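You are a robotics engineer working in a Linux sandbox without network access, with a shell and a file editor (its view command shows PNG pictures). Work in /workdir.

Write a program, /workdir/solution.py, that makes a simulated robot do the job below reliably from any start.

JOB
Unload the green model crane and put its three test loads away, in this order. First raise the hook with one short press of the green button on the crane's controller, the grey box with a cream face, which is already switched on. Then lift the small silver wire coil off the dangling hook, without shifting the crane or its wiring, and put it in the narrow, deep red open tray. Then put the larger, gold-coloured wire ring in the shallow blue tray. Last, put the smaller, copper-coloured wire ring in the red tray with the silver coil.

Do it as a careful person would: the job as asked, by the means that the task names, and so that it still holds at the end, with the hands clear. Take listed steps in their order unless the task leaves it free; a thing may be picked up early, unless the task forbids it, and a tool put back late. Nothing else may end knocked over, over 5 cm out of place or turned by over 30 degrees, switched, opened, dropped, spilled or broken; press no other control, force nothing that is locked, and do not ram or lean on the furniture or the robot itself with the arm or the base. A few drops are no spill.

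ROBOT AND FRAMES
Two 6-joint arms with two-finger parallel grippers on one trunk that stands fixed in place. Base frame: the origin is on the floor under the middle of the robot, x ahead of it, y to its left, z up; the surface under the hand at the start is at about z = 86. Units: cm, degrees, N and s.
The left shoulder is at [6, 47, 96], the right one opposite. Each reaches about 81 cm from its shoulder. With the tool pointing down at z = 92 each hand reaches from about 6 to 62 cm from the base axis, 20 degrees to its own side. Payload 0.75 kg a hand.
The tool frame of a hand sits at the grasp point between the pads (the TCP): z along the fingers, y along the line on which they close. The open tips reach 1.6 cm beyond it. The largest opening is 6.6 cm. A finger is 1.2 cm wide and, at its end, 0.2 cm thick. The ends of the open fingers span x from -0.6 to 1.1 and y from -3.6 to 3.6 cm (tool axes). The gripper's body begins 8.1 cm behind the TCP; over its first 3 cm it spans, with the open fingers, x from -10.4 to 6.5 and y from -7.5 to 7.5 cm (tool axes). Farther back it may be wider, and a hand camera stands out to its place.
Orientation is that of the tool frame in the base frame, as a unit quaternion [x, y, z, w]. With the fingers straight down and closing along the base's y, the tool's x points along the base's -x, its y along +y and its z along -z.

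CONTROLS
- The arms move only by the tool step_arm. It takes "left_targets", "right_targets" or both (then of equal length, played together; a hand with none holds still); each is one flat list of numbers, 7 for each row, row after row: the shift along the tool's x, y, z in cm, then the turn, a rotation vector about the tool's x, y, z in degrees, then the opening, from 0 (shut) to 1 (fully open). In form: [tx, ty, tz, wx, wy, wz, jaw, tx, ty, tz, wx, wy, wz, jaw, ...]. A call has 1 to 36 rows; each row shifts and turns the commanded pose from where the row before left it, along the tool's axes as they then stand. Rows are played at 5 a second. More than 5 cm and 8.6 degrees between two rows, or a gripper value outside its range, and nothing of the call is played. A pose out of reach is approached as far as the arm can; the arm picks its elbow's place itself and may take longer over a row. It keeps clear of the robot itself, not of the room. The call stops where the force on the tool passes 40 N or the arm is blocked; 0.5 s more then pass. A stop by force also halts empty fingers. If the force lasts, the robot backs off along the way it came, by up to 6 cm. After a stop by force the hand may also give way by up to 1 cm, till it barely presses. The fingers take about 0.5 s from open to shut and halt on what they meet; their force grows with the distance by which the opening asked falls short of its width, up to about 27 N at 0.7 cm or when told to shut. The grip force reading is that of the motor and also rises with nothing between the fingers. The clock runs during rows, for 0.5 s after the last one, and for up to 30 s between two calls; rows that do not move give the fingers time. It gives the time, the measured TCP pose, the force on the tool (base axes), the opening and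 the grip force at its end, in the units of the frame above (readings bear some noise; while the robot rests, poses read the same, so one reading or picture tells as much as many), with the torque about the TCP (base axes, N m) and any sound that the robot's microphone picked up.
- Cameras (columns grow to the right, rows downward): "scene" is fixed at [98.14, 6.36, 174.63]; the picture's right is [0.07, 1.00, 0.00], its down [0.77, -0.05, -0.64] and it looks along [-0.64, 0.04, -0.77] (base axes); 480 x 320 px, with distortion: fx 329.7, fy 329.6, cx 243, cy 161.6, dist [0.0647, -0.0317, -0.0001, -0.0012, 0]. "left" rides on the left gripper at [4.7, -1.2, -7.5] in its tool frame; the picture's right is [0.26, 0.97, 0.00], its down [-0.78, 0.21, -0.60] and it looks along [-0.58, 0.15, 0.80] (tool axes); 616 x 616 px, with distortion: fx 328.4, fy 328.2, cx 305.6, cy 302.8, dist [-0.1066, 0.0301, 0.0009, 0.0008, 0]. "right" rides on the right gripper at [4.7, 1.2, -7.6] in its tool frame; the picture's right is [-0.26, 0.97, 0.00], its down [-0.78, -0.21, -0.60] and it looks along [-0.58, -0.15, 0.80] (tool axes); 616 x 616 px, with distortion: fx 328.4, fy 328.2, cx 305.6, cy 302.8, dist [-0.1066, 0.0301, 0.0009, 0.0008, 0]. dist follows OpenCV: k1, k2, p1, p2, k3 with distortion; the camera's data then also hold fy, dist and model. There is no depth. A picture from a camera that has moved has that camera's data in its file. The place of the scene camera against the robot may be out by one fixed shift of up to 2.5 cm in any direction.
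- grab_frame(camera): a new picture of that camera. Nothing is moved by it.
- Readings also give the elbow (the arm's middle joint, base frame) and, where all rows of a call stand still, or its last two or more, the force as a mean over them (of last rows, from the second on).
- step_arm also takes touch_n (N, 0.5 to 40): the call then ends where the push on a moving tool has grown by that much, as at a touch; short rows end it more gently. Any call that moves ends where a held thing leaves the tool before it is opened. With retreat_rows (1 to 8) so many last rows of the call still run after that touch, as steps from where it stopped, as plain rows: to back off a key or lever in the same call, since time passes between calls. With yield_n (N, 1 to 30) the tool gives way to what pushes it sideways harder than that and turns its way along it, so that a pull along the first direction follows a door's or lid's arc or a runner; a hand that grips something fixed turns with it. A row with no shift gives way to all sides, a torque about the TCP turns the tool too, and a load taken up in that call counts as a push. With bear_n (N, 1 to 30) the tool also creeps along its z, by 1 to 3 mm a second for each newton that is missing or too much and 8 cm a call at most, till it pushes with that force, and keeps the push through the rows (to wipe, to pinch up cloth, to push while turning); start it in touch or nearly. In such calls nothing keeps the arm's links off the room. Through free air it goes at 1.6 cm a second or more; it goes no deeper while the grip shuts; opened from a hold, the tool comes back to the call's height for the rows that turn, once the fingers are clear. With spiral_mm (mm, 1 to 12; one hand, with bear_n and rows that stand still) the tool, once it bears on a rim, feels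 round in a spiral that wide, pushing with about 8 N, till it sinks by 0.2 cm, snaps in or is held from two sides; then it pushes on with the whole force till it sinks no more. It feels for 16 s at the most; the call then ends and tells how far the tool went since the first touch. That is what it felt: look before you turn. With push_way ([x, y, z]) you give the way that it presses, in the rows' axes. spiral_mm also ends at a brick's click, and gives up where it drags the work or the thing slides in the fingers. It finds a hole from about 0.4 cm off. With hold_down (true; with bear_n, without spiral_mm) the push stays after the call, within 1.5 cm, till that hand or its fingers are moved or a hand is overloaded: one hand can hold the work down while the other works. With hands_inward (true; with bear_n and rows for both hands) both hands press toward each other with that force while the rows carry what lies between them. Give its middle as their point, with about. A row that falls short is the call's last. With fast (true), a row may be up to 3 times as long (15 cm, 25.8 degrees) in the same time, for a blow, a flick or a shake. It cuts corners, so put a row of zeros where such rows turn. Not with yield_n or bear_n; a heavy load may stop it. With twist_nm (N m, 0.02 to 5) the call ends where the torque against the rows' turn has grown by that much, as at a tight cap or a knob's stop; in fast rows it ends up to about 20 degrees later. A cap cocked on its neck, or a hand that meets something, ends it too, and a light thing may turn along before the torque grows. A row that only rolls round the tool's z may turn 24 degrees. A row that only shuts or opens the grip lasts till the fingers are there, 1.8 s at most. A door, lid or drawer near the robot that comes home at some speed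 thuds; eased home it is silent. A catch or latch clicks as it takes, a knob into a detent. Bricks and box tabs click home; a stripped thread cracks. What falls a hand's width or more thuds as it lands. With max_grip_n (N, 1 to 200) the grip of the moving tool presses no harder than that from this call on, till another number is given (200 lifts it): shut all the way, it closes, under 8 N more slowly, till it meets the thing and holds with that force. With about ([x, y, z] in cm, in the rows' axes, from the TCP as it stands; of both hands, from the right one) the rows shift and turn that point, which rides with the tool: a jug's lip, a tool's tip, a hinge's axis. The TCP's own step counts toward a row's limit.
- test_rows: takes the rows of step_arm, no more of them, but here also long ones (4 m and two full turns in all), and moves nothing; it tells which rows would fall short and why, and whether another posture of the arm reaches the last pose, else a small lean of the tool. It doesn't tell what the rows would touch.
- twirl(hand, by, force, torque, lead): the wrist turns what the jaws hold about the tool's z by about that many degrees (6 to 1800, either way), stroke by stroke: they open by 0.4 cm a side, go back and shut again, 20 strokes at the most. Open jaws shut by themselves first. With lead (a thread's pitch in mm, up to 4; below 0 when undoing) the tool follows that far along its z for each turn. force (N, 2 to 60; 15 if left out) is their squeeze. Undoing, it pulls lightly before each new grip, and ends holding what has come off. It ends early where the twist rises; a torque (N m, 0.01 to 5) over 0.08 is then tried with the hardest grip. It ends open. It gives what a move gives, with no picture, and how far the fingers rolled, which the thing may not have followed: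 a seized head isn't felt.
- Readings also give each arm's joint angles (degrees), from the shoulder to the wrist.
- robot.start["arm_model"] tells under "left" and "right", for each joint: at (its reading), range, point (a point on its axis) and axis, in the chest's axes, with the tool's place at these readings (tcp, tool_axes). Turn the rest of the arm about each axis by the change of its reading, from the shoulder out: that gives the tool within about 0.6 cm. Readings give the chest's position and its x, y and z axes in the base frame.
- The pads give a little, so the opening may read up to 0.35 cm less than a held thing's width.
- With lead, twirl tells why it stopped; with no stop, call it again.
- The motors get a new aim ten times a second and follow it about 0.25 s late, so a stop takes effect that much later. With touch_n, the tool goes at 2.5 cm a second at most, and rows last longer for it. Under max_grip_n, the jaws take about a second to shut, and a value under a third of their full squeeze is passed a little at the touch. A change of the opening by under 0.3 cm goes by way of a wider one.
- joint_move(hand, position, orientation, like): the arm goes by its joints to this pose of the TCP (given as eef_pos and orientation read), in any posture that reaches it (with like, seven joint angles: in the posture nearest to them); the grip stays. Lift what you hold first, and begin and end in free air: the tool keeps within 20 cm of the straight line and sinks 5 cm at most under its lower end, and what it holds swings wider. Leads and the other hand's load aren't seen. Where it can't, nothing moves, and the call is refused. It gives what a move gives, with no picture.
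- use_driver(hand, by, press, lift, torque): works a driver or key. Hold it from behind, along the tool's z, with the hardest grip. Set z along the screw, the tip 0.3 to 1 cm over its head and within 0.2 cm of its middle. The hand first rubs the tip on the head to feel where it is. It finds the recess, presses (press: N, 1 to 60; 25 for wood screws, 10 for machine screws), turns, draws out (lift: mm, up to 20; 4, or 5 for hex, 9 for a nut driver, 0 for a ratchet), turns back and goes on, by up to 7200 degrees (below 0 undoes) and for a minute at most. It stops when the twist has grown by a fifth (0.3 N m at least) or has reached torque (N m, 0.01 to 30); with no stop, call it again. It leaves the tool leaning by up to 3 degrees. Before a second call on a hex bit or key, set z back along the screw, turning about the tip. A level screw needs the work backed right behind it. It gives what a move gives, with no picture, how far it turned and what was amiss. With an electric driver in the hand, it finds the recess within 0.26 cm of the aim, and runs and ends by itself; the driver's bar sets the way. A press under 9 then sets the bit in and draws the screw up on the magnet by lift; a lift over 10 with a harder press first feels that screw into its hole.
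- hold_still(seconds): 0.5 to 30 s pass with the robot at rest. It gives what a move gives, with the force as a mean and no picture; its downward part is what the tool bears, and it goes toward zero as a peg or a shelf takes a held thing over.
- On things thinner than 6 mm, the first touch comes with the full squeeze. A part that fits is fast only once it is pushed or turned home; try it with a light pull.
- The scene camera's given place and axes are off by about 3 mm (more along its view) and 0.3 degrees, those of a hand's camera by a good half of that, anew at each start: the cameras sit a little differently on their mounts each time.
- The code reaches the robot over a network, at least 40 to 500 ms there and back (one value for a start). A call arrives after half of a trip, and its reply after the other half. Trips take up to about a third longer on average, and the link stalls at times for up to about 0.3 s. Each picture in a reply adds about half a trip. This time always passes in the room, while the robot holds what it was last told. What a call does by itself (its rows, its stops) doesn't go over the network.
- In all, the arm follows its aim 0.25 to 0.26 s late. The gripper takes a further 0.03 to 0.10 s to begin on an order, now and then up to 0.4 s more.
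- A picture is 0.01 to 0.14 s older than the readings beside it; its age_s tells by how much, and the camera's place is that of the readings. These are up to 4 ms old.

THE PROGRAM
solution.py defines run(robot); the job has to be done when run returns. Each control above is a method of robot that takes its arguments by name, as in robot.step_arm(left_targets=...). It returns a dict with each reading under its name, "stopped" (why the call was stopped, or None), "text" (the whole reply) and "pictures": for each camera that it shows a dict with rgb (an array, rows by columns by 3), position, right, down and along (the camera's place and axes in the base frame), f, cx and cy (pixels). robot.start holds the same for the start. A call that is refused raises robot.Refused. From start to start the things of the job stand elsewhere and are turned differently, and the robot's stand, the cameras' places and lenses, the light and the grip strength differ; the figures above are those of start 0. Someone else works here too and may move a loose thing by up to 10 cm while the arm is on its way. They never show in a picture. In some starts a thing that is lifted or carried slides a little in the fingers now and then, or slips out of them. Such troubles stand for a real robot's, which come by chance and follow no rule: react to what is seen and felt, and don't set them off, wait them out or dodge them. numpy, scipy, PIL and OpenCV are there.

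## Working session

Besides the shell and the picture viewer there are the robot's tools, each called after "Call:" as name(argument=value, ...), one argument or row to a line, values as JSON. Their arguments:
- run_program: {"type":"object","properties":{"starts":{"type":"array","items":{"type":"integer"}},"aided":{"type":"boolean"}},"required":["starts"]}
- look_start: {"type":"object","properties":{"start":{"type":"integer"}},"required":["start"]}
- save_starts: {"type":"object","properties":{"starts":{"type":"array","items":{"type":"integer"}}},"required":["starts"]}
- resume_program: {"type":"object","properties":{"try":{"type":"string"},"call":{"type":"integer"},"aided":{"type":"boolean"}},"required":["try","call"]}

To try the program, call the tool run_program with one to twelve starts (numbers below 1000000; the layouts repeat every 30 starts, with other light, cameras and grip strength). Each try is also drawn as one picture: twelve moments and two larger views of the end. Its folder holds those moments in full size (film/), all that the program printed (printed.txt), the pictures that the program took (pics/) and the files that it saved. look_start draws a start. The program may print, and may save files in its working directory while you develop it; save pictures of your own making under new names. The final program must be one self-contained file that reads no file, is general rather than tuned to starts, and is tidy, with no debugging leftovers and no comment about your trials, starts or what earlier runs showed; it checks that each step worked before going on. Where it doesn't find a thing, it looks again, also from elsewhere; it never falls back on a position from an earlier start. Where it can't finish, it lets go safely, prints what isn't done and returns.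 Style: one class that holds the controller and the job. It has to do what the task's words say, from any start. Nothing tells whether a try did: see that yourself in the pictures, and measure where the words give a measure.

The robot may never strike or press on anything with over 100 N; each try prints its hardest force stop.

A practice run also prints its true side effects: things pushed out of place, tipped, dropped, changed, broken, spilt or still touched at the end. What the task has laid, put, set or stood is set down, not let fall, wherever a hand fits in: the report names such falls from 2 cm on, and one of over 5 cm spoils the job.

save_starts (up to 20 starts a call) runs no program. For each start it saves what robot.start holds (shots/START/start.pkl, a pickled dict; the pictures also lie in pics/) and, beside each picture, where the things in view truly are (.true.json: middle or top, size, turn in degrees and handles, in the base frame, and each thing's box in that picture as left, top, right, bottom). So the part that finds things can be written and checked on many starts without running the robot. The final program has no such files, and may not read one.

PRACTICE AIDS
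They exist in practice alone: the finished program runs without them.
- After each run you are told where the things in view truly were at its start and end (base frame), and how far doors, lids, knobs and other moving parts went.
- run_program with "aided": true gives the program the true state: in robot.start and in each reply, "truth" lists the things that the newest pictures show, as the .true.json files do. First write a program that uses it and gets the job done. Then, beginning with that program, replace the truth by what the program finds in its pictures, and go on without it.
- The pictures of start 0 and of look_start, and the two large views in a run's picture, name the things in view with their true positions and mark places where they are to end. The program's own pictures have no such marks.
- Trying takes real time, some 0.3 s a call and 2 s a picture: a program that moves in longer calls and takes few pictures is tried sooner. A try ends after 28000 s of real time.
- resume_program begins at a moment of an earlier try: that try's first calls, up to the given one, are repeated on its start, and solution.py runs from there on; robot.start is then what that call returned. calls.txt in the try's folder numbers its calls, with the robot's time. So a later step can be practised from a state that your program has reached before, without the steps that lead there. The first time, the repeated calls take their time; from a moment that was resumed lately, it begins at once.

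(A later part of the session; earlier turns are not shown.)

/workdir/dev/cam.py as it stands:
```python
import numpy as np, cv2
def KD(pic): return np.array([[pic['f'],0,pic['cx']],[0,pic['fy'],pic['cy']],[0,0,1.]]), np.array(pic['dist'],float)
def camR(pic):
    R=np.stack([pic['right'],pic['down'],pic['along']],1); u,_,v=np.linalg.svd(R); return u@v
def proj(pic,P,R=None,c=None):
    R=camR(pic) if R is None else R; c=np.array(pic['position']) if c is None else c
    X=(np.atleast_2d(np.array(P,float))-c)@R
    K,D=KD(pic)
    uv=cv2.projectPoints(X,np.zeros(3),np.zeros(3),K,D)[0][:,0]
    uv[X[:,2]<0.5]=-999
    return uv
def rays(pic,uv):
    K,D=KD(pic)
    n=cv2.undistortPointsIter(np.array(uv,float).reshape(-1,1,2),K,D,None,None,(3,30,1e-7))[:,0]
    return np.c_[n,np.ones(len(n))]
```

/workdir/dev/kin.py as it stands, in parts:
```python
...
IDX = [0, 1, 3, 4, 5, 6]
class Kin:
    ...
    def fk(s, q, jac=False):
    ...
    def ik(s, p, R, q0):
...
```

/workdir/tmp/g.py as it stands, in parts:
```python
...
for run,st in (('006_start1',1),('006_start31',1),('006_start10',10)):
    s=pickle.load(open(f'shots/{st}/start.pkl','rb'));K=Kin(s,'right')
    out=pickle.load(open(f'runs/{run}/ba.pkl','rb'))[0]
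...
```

View /workdir/tmp/v.png

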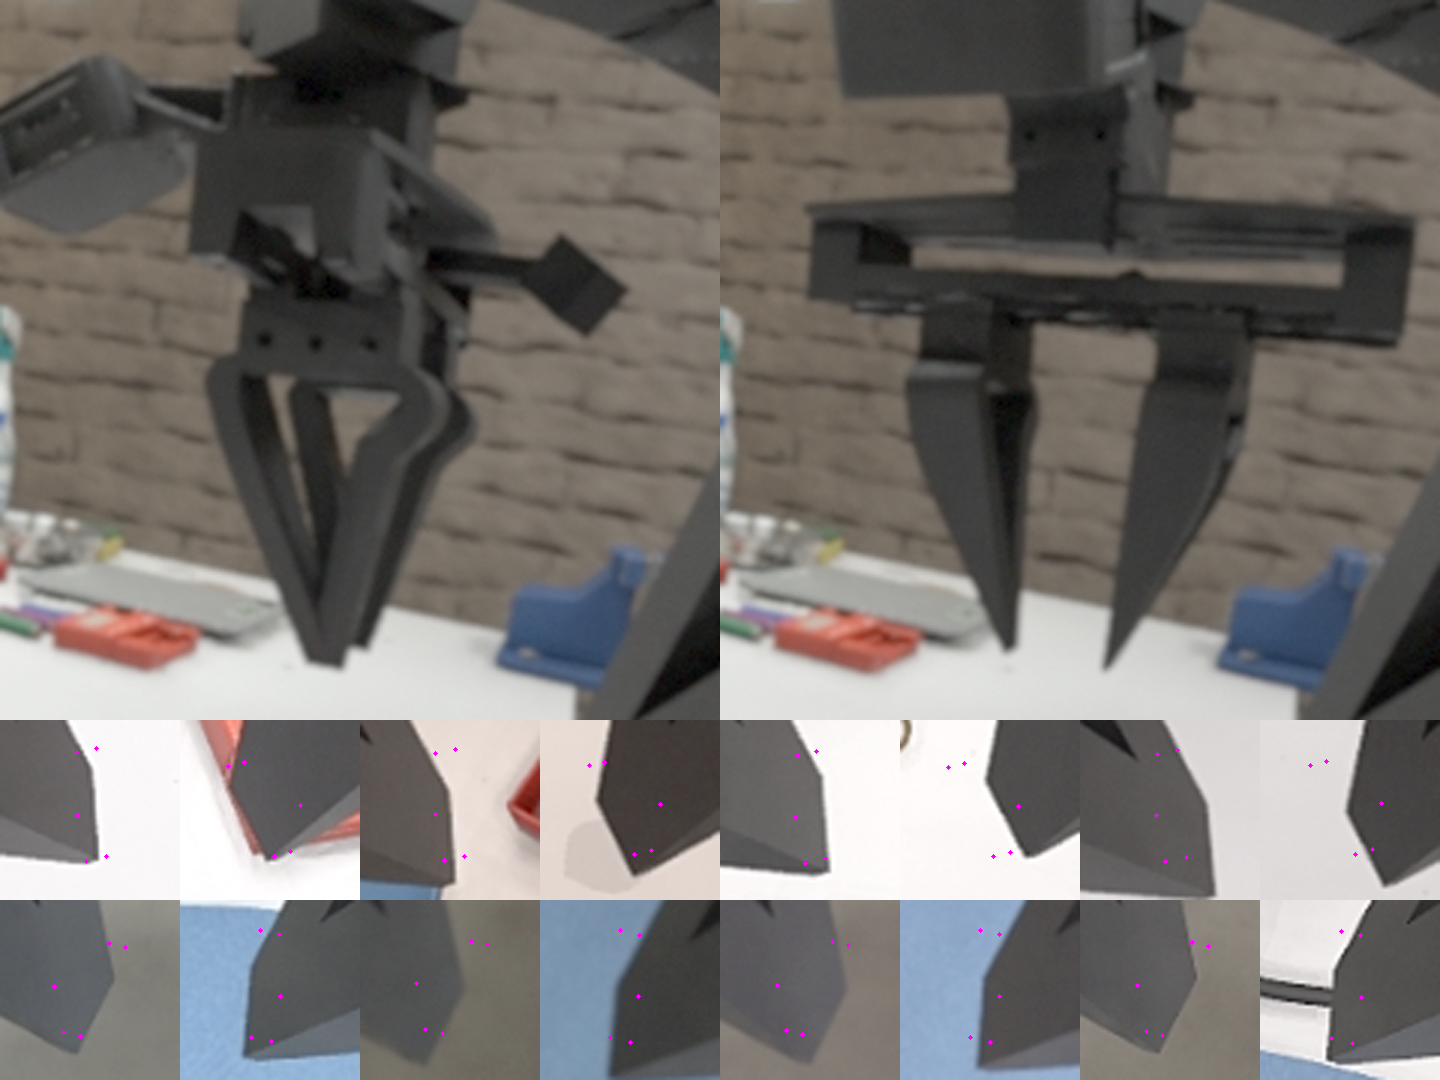

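```bash
cd /workdir; cat > tmp/h.py <<'E'
import pickle,numpy as np,sys,cv2
sys.path.insert(0,'dev')
from cam import *
from scipy.spatial.transform import Rotation as Rot
from scipy.ndimage import map_coordinates
np.set_printoptions(suppress=True,precision=3)
L=pickle.load(open('runs/007_start1/log.pkl','rb'))
# upright pixel guesses: far-up, far tip, near tip, near-up
G={0:[[(150,280),(200,382),(202,412),(100,407)],[(420,225),(402,335),(415,359),(500,308)]],
   2:[[(215,275),(256,375),(258,399),(170,388)],[(364,250),(355,346),(366,372),(430,315)]]}
def line(pic,a,b):
    g=cv2.cvtColor(pic['rgb'],cv2.COLOR_RGB2GRAY).astype(float)
    a=615-np.array(a,float);b=615-np.array(b,float);d=(b-a)/np.linalg.norm(b-a);n=np.array([-d[1],d[0]])
    P=[]
    for t in np.linspace(0.15,0.85,30):
        s=np.arange(-4,4.01,0.1);q=a+(b-a)*t+s[:,None]*n
        v=map_coordinates(g,[q[:,1],q[:,0]],order=1);
        if abs(v[0]-v[-1])<60: continue
        P.append(q[np.argmin(abs(v-(v[0]+v[-1])/2))])
    r=rays(pic,P); u,s,vt=np.linalg.svd(r); return vt[2]
res={}
for i,g in G.items():
    l=L[i];pic=l['reply']['pictures']['right'];r=l['last']
    Rm=Rot.from_quat(r['right_orientation']).as_matrix();M=Rm.T@camR(pic);c=Rm.T@(pic['position']-r['right_eef_pos'])
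    for f in (0,1):
        res[i,f]=[M@line(pic,g[f][k],g[f][k+1]) for k in range(3)],r['right_gripper_width']
print(c)
for f,sg in ((0,1),(1,-1)):
    for name,(a,b) in (('far',(0,1)),('near',(1,2))):
        A=[];B=[]
        for i in G:
            n,w=res[i,f]
            for k in (a,b): A.append(n[k]);B.append(-n[k][1]*sg*w/2)
        x,rr,_,_=np.linalg.lstsq(np.array(A),np.array(B),rcond=None);print(f,name,x,x+c,rr)
    for k in range(3):
        d=np.cross(res[0,f][0][k],res[2,f][0][k]);print('   dir',k,d/np.abs(d).max())
    # assuming inner face
    n,w=res[0,f]; d=np.cross(n[0],[0,1,0]);print('   a in face',d/d[2]); d=np.cross(n[1],[0,1,0]);print('   b in face',d/d[0])
E
python3 tmp/h.py
```

```text
[ 4.76   1.264 -7.501]
0 far [-4.849 -1.177  9.07 ] [-0.09   0.087  1.569] [0.]
0 near [-3.825 -1.159  9.104] [0.935 0.105 1.603] [0.]
   dir 0 [-0.368  0.106 -1.   ]
   dir 1 [1.    0.016 0.022]
   dir 2 [-0.194 -0.459  1.   ]
   a in face [ 0.087 -0.     1.   ]
   b in face [ 1.     0.    -0.043]
1 far [-4.952 -1.163  9.193] [-0.192  0.101  1.692] [0.]
1 near [-3.933 -1.217  9.339] [0.827 0.047 1.838] [0.002]
   dir 0 [-0.37  -0.105 -1.   ]
   dir 1 [1.    0.002 0.013]
   dir 2 [ 0.346  0.155 -1.   ]
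   a in face [ 0.209 -0.     1.   ]
   b in face [ 1.    -0.     0.016]
```

```bash
cd /workdir; cat > tmp/h2.py <<'E'
import pickle,numpy as np,sys,cv2
sys.path.insert(0,'dev')
from cam import *
from scipy.spatial.transform import Rotation as Rot
from scipy.ndimage import map_coordinates
from scipy.optimize import least_squares
np.set_printoptions(suppress=True,precision=3,linewidth=150)
L=pickle.load(open('runs/007_start1/log.pkl','rb'))
def edges(m,w,sg):
    xf,xn,yn,ax,ay,cx,cy=m
    far=np.array([xf,0,1.6]);near=np.array([xn,0,1.6]);out=np.array([xn,yn,1.6])
    E=np.array([[far+3*np.array([ax,ay,-1]),far],[far,near],[out,out+2*np.array([cx,cy,-1])]])
    E[...,1]=(E[...,1]+w/2)*sg
    return E
def measure(pic,M,c,E,rng):
    g=cv2.cvtColor(pic['rgb'],cv2.COLOR_RGB2GRAY).astype(float);out=[]
    for k,(a,b) in enumerate(E):
        for t in np.linspace(0.15,0.85,16):
            uv=proj(pic,[a+(b-a)*t,a+(b-a)*(t+.01)],M,c);d=uv[1]-uv[0];d/=np.linalg.norm(d);n=np.array([-d[1],d[0]])
            s=np.arange(-rng,rng+.01,0.1);q=uv[0]+s[:,None]*n
            v=map_coordinates(g,[q[:,1],q[:,0]],order=1)
            if abs(v[0]-v[-1])<60: continue
            out.append((k,rays(pic,[q[np.argmin(abs(v-(v[0]+v[-1])/2))]])[0]))
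    return out
def resid(E,M,c,obs):
    N=np.cross(E[:,0]-c,E[:,1]-c);N=N@M;N/=np.linalg.norm(N[:,:2],axis=1)[:,None]
    return [328*N[k]@r for k,r in obs]
def mount(r,pic,h):
    Rm=Rot.from_quat(r[h+'_orientation']).as_matrix();return Rm.T@camR(pic),Rm.T@(pic['position']-r[h+'_eef_pos'])
M,c0=mount(L[0]['last'],L[0]['reply']['pictures']['right'],'right')
x=np.array([-0.12,0.9,0.0,-0.37,0.1,0.3,0.3, -0.09,0,0,0])
W={0:6.6,1:4.97,2:3.3,3:1.98,4:1.0}
for it,rng in enumerate((9,5,3,3)):
    obs=[]
    for i in W:
        for sg in (1,-1):
            if sg==1 and i>2: continue
            pic=L[i]['reply']['pictures']['right']
            obs.append((W[i],sg,measure(pic,M@Rot.from_rotvec(x[8:]).as_matrix(),c0+[0,x[7],0],edges(x[:7],W[i],sg),rng)))
    f=lambda x:np.concatenate([resid(edges(x[:7],w,sg),M@Rot.from_rotvec(x[8:]).as_matrix(),c0+[0,x[7],0],o) for w,sg,o in obs]+[x[8:]/0.003])
    s=least_squares(f,x,loss='soft_l1',f_scale=0.3);x=s.x;print(x,np.median(abs(s.fun)),np.std(s.fun),len(s.fun))
for w,sg,o in obs:
    r=np.array(resid(edges(x[:7],w,sg),M@Rot.from_rotvec(x[8:]).as_matrix(),c0+[0,x[7],0],o));k=np.array([a for a,_ in o])
    print(w,sg,[ (r[k==j].mean().round(2),r[k==j].std().round(2)) for j in range(3) if (k==j).any()])
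D=[]
for st in range(30):
    s=pickle.load(open(f'shots/{st}/start.pkl','rb'));pic=s['pictures']['right'];M,c=mount(s,pic,'right');d=np.zeros(3)
    for rng in (16,8,3):
        obs=[(sg,measure(pic,M,c+d,edges(x[:7],6.6,sg),rng)) for sg in(1,-1)]
        r=least_squares(lambda d:np.concatenate([resid(edges(x[:7],6.6,sg),M,c+d,o) for sg,o in obs]),d,loss='soft_l1',f_scale=.3);d=r.x
    D.append(np.r_[d,np.median(abs(r.fun)),len(r.fun)])
D=np.array(D);print(D[:8],D.mean(0),D.std(0))
E
python3 tmp/h2.py
```

```text
[-0.286  0.682  0.246 -0.334  0.096  0.243  0.365 -0.14  -0.013  0.001  0.004] 0.1648383986243971 0.3303007531187157 386
[-0.291  0.685  0.241 -0.33   0.094  0.233  0.389 -0.149 -0.013  0.002  0.005] 0.16724172299961992 0.3202898426628261 387
[-0.294  0.692  0.212 -0.329  0.094  0.225  0.411 -0.148 -0.013  0.002  0.005] 0.19190458889208628 0.32916763134327576 387
[-0.293  0.693  0.211 -0.329  0.094  0.226  0.41  -0.15  -0.013  0.002  0.005] 0.19662606638992486 0.3296393485055114 387
6.6 1 [(np.float64(-0.32), np.float64(0.07)), (np.float64(-0.29), np.float64(0.12)), (np.float64(-0.0), np.float64(0.09))]
6.6 -1 [(np.float64(0.12), np.float64(0.12)), (np.float64(0.11), np.float64(0.12)), (np.float64(0.06), np.float64(0.06))]
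4.97 1 [(np.float64(0.35), np.float64(0.09)), (np.float64(0.35), np.float64(0.13)), (np.float64(-0.2), np.float64(0.08))]
4.97 -1 [(np.float64(-0.33), np.float64(0.1)), (np.float64(-0.27), np.float64(0.08)), (np.float64(0.13), np.float64(0.07))]
3.3 1 [(np.float64(-0.14), np.float64(0.11)), (np.float64(-0.23), np.float64(0.13)), (np.float64(-0.05), np.float64(0.09))]
3.3 -1 [(np.float64(0.1), np.float64(0.12)), (np.float64(0.2), np.float64(0.09)), (np.float64(-0.13), np.float64(0.09))]
1.98 -1 [(np.float64(-0.2), np.float64(0.08)), (np.float64(-0.04), np.float64(0.09)), (np.float64(-0.09), np.float64(0.07))]
1.0 -1 [(np.float64(0.12), np.float64(0.09)), (np.float64(0.25), np.float64(0.11)), (np.float64(-0.25), np.float64(0.08))]
[[ 0.155 -0.09  -0.143  0.577 84.   ]
 [-0.092 -0.112 -0.049  0.136 80.   ]
 [ 0.016 -0.065  0.004  0.155 72.   ]
 [-0.035 -0.07  -0.107  0.199 71.   ]
 [-0.348 -0.011 -0.168  0.187 96.   ]
 [-0.118  0.105  0.164  0.17  96.   ]
 [-0.175  0.083 -0.176  0.141 94.   ]
 [-0.089  0.086 -0.12   0.133 96.   ]] [-0.123  0.003 -0.076  0.176 92.333] [0.147 0.11  0.208 0.081 7.091]
```

```bash
cd /workdir; cat > tmp/gp.py <<'E'
import sys; sys.path.insert(0,'dev')
from kin import *
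import pickle
from scipy.optimize import minimize
np.set_printoptions(suppress=True,linewidth=170,precision=3)
def links(K,q):
    R=np.eye(3);t=np.zeros(3);out=[]
    Rs=Rot.from_rotvec(K.ax*np.radians(q-K.at)[:,None]).as_matrix()
    for i in range(6):
        out.append((R@K.pt[i]+t,R@K.ax[i],R)); t=t+R@(K.pt[i]-Rs[i]@K.pt[i]);R=R@Rs[i]
    out.append((R@K.tcp+t,None,R));return out
def sk(v): return np.array([[0,-v[2],v[1]],[v[2],0,-v[0]],[-v[1],v[0],0]])
def feats(K,q):
    Ls=links(K,q);p=Ls[-1][0];Rt=Ls[-1][2]@K.R;d=np.pi/180
    J=np.array([np.r_[np.cross(a,p-o)*d,a] for o,a,_ in Ls[:6]]).T
    tilt=np.hstack([np.vstack([-sk(p-o)@R*d,R]) for o,_,R in Ls[1:]])
    tr=np.hstack([np.vstack([R,0*R]) for o,_,R in Ls[1:6]])
    tool=np.vstack([Ls[-1][2],np.zeros((3,3))])
    c=p-12*Rt[:,2]
    g=np.array([np.cross(a,c-o)[2] for o,a,_ in Ls[:6]])/30
    bt=np.vstack([np.eye(3),np.zeros((3,3))]);br=np.vstack([-sk(p-Ls[0][0])*d,np.eye(3)])
    return [J,tilt,tr,tool,J*g,bt,br,J*((q-[40,20,80,0,60,0])/50)],J
D=[]
for run,st in (('006_start1',1),('006_start31',1),('006_start10',10)):
    s=pickle.load(open(f'shots/{st}/start.pkl','rb'));K=Kin(s,'right')
    out=pickle.load(open(f'runs/{run}/ba.pkl','rb'))[0]
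    E=np.concatenate([np.r_[pt-p,np.degrees(Rot.from_matrix(Rt@Rm.T).as_rotvec())] for q,p,Rm,pt,Rt in out])
    Q=np.array([o[0] for o in out]);F=[feats(K,q) for q in Q]
    Ks=[np.vstack([f[0][k] for f in F]) for k in range(8)];Ks=[a@a.T for a in Ks]
    D.append((E,Q,Ks,np.vstack([f[1] for f in F])))
def cov(x,d):
    E,Q,Ks,J=d;s=np.exp(x);n=len(Q)
    C=sum(s[k]**2*Ks[k] for k in range(8))
    rb=np.exp(-0.5*((Q[:,None]-Q[None])**2).sum(2)/s[8]**2)
    C=C+np.kron(rb,np.diag([s[9]**2]*3+[s[10]**2]*3))+np.kron(np.eye(n),np.diag([s[11]**2]*3+[s[12]**2]*3))
    return C
def nll(x):
    t=0
    for d in D:
        C=cov(x,d);t+=0.5*d[0]@np.linalg.solve(C,d[0])+0.5*np.linalg.slogdet(C)[1]
    return t
x=np.log([2,.5,.2,.4,.5,.5,1,.2,40,.08,.15,.03,.08])
r=minimize(nll,x,method='L-BFGS-B');print('joint tilt trans tool grav bt br gain | len rp rr wp wr',np.exp(r.x),r.fun)
for d in D:
    C=cov(r.x,d);E=d[0];R=[]
    for i in range(4,len(E)//6):
        a=slice(0,6*i);b=slice(6*i,6*i+6);R.append(E[b]-C[b,a]@np.linalg.solve(C[a,a],E[a]))
    print('one-step pred rms',np.sqrt((np.array(R)**2).mean(0)),'max',abs(np.array(R)).max(0))
E
python3 tmp/gp.py
```

```text
joint tilt trans tool grav bt br gain | len rp rr wp wr [ 1.601  0.125  0.018  0.194  0.     0.661  1.075  0.001 11.094  0.048  0.087  0.012  0.014] -1032.0052722259243
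one-step pred rms [0.04  0.039 0.076 0.074 0.146 0.059] max [0.086 0.107 0.243 0.221 0.439 0.114]
one-step pred rms [0.031 0.032 0.06  0.081 0.122 0.056] max [0.073 0.069 0.162 0.268 0.35  0.166]
one-step pred rms [0.049 0.037 0.047 0.09  0.121 0.047] max [0.106 0.093 0.108 0.391 0.355 0.16 ]
```

```bash
cd /workdir; python3 - <<'E'
src=open('tmp/gp.py').read()
src=src.replace("    return C\n","""    for j in range(6):
        C=C+s[13]**2*np.outer(J[:,j],J[:,j])*np.kron(np.exp(-0.5*(Q[:,None,j]-Q[None,:,j])**2/s[14]**2),np.ones((6,6)))
    return C
""").replace(".03,.08])",".03,.08,.2,30])")
exec(src)
E
```

```text
joint tilt trans tool grav bt br gain | len rp rr wp wr [  1.599   0.125   0.005   0.194   0.005   0.656   1.083   0.001  11.16    0.049   0.087   0.012   0.014   0.017 443.824] -1031.7321153076505
one-step pred rms [0.04  0.04  0.076 0.074 0.146 0.059] max [0.086 0.108 0.243 0.219 0.438 0.114]
one-step pred rms [0.031 0.032 0.06  0.081 0.122 0.055] max [0.074 0.07  0.163 0.268 0.351 0.164]
one-step pred rms [0.051 0.037 0.048 0.09  0.121 0.046] max [0.107 0.093 0.111 0.39  0.354 0.156]
```

```bash
cd /workdir; cat > tmp/lag.py <<'E'
import sys; sys.path.insert(0,'dev')
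from kin import *
import pickle
np.set_printoptions(suppress=True,linewidth=170,precision=2)
for run,st in (('005_start1',1),('006_start1',1),('006_start31',1),('006_start10',10)):
    s=pickle.load(open(f'shots/{st}/start.pkl','rb'));K=Kin(s,'right')
    L=[l for l in pickle.load(open(f'runs/{run}/log.pkl','rb')) if l['cam']=='right']
    rows=[]
    for a,b in zip(L,L[1:]):
        qm=np.array(b['last']['right_joint angles'])[IDX];qp=np.array(a['last']['right_joint angles'])[IDX]
        p0,R0=a['cmd']['right'];p1,R1=b['cmd']['right'];qc=K.ik(p1,R1,qm)
        rv=Rot.from_matrix(R0.T@R1).as_rotvec()
        qb=K.ik(p0+(p1-p0)*.8,R0@Rot.from_rotvec(rv*.8).as_matrix(),qc)
        p,R=K.fk(qm);w=p-20*R[:,2]; 
        rows.append((qm-qc,qc-qb,qm-qp,np.hypot(*(p-10*R[:,2]-[6,-47,0])[:2]),qm))
    print(run)
    for j in range(6):
        o=[]
        for sg in(1,-1):
            v=np.array([(r[0][j],r[3]) for r in rows if sg*r[1][j]>0.15 and sg*r[2][j]>0.3])
            o.append(f"{sg:+d}: n{len(v)} {v[:,0].mean():.2f}±{v[:,0].std():.2f}")
            if j in(1,2): o.append(str(np.polyfit(v[:,1]-55,v[:,0],1))+' res %.2f'%np.std(v[:,0]-np.polyval(np.polyfit(v[:,1]-55,v[:,0],1),v[:,1]-55)))
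        print('  ',j,*o)
E
python3 tmp/lag.py
```

```text
005_start1
   0 +1: n3 -0.14±0.05 -1: n9 0.11±0.06
   1 +1: n11 -0.62±0.15 [-0.02 -0.64] res 0.11 -1: n6 1.99±0.21 [0.03 2.03] res 0.16
   2 +1: n6 -0.25±0.23 [ 0.04 -0.2 ] res 0.10 -1: n8 0.92±0.30 [0.05 0.8 ] res 0.21
   3 +1: n4 0.02±0.34 -1: n8 0.66±0.57
   4 +1: n6 -0.28±0.18 -1: n8 0.33±0.22
   5 +1: n10 -0.29±0.59 -1: n7 0.21±0.42
006_start1
   0 +1: n6 -0.15±0.11 -1: n9 0.21±0.09
   1 +1: n10 -0.63±0.19 [ 0.01 -0.55] res 0.17 -1: n7 1.69±0.37 [0.05 2.07] res 0.10
   2 +1: n10 -0.38±0.21 [-0.  -0.4] res 0.21 -1: n10 0.59±0.34 [0.01 0.67] res 0.33
   3 +1: n7 0.08±0.16 -1: n7 0.43±0.42
   4 +1: n8 -0.25±0.28 -1: n10 0.44±0.14
   5 +1: n11 -0.25±0.40 -1: n12 0.28±0.21
006_start31
   0 +1: n6 -0.18±0.09 -1: n9 0.21±0.10
   1 +1: n10 -0.65±0.18 [ 0.01 -0.58] res 0.17 -1: n7 1.59±0.38 [0.05 1.99] res 0.05
   2 +1: n10 -0.41±0.23 [-0.01 -0.49] res 0.22 -1: n10 0.48±0.19 [-0.    0.46] res 0.19
   3 +1: n7 -0.29±0.30 -1: n7 0.30±0.44
   4 +1: n8 -0.15±0.23 -1: n10 0.47±0.22
   5 +1: n12 -0.19±0.44 -1: n12 0.35±0.36
006_start10
   0 +1: n6 -0.12±0.12 -1: n9 0.08±0.07
   1 +1: n11 -0.58±0.17 [ 0.02 -0.36] res 0.09 -1: n6 1.33±0.41 [0.06 2.18] res 0.13
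   2 +1: n11 -0.45±0.20 [-0.01 -0.61] res 0.18 -1: n10 0.54±0.22 [-0.01  0.47] res 0.21
   3 +1: n7 0.32±0.42 -1: n7 0.47±0.41
   4 +1: n10 -0.19±0.18 -1: n10 0.31±0.19
   5 +1: n11 -0.23±0.33 -1: n13 -0.06±0.35
```

```bash
cd /workdir; python3 - <<'E'
import pickle,numpy as np,json,cv2
rows={n:[] for n in ('small red tray','blue load tray','brass wire coil','copper wire coil')}
for st in range(30):
    s=pickle.load(open(f'shots/{st}/start.pkl','rb'));im=s['pictures']['right']['rgb']
    w=np.median(im[(im.min(2)>np.percentile(im.min(2),60))],axis=0)
    for t in json.load(open(f'shots/{st}/pics/000_right.true.json'))['things']:
        if t['name'] in rows and 'box' in t and len(rows[t['name']])<16:
            b=t['box'];c=[(b[0]+b[2])//2,(b[1]+b[3])//2];r=48 if 'tray' in t['name'] else 24
            if min(c)<r or max(c)>616-r: continue
            rows[t['name']].append(cv2.resize(im[c[1]-r:c[1]+r,c[0]-r:c[0]+r,::-1],(110,110),interpolation=cv2.INTER_CUBIC))
    if st%3==0: print(st,w)
cv2.imwrite('tmp/v.png',np.vstack([np.hstack(v+[v[0]*0]*(16-len(v))) for v in rows.values()]))
E
```

```text
0 [248. 244. 246.]
3 [236. 222. 209.]
6 [250. 227. 216.]
9 [205. 198. 203.]
12 [221. 221. 219.]
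15 [240. 237. 245.]
18 [210. 204. 203.]
21 [199. 196. 189.]
24 [254. 250. 247.]
27 [211. 194. 180.]
```

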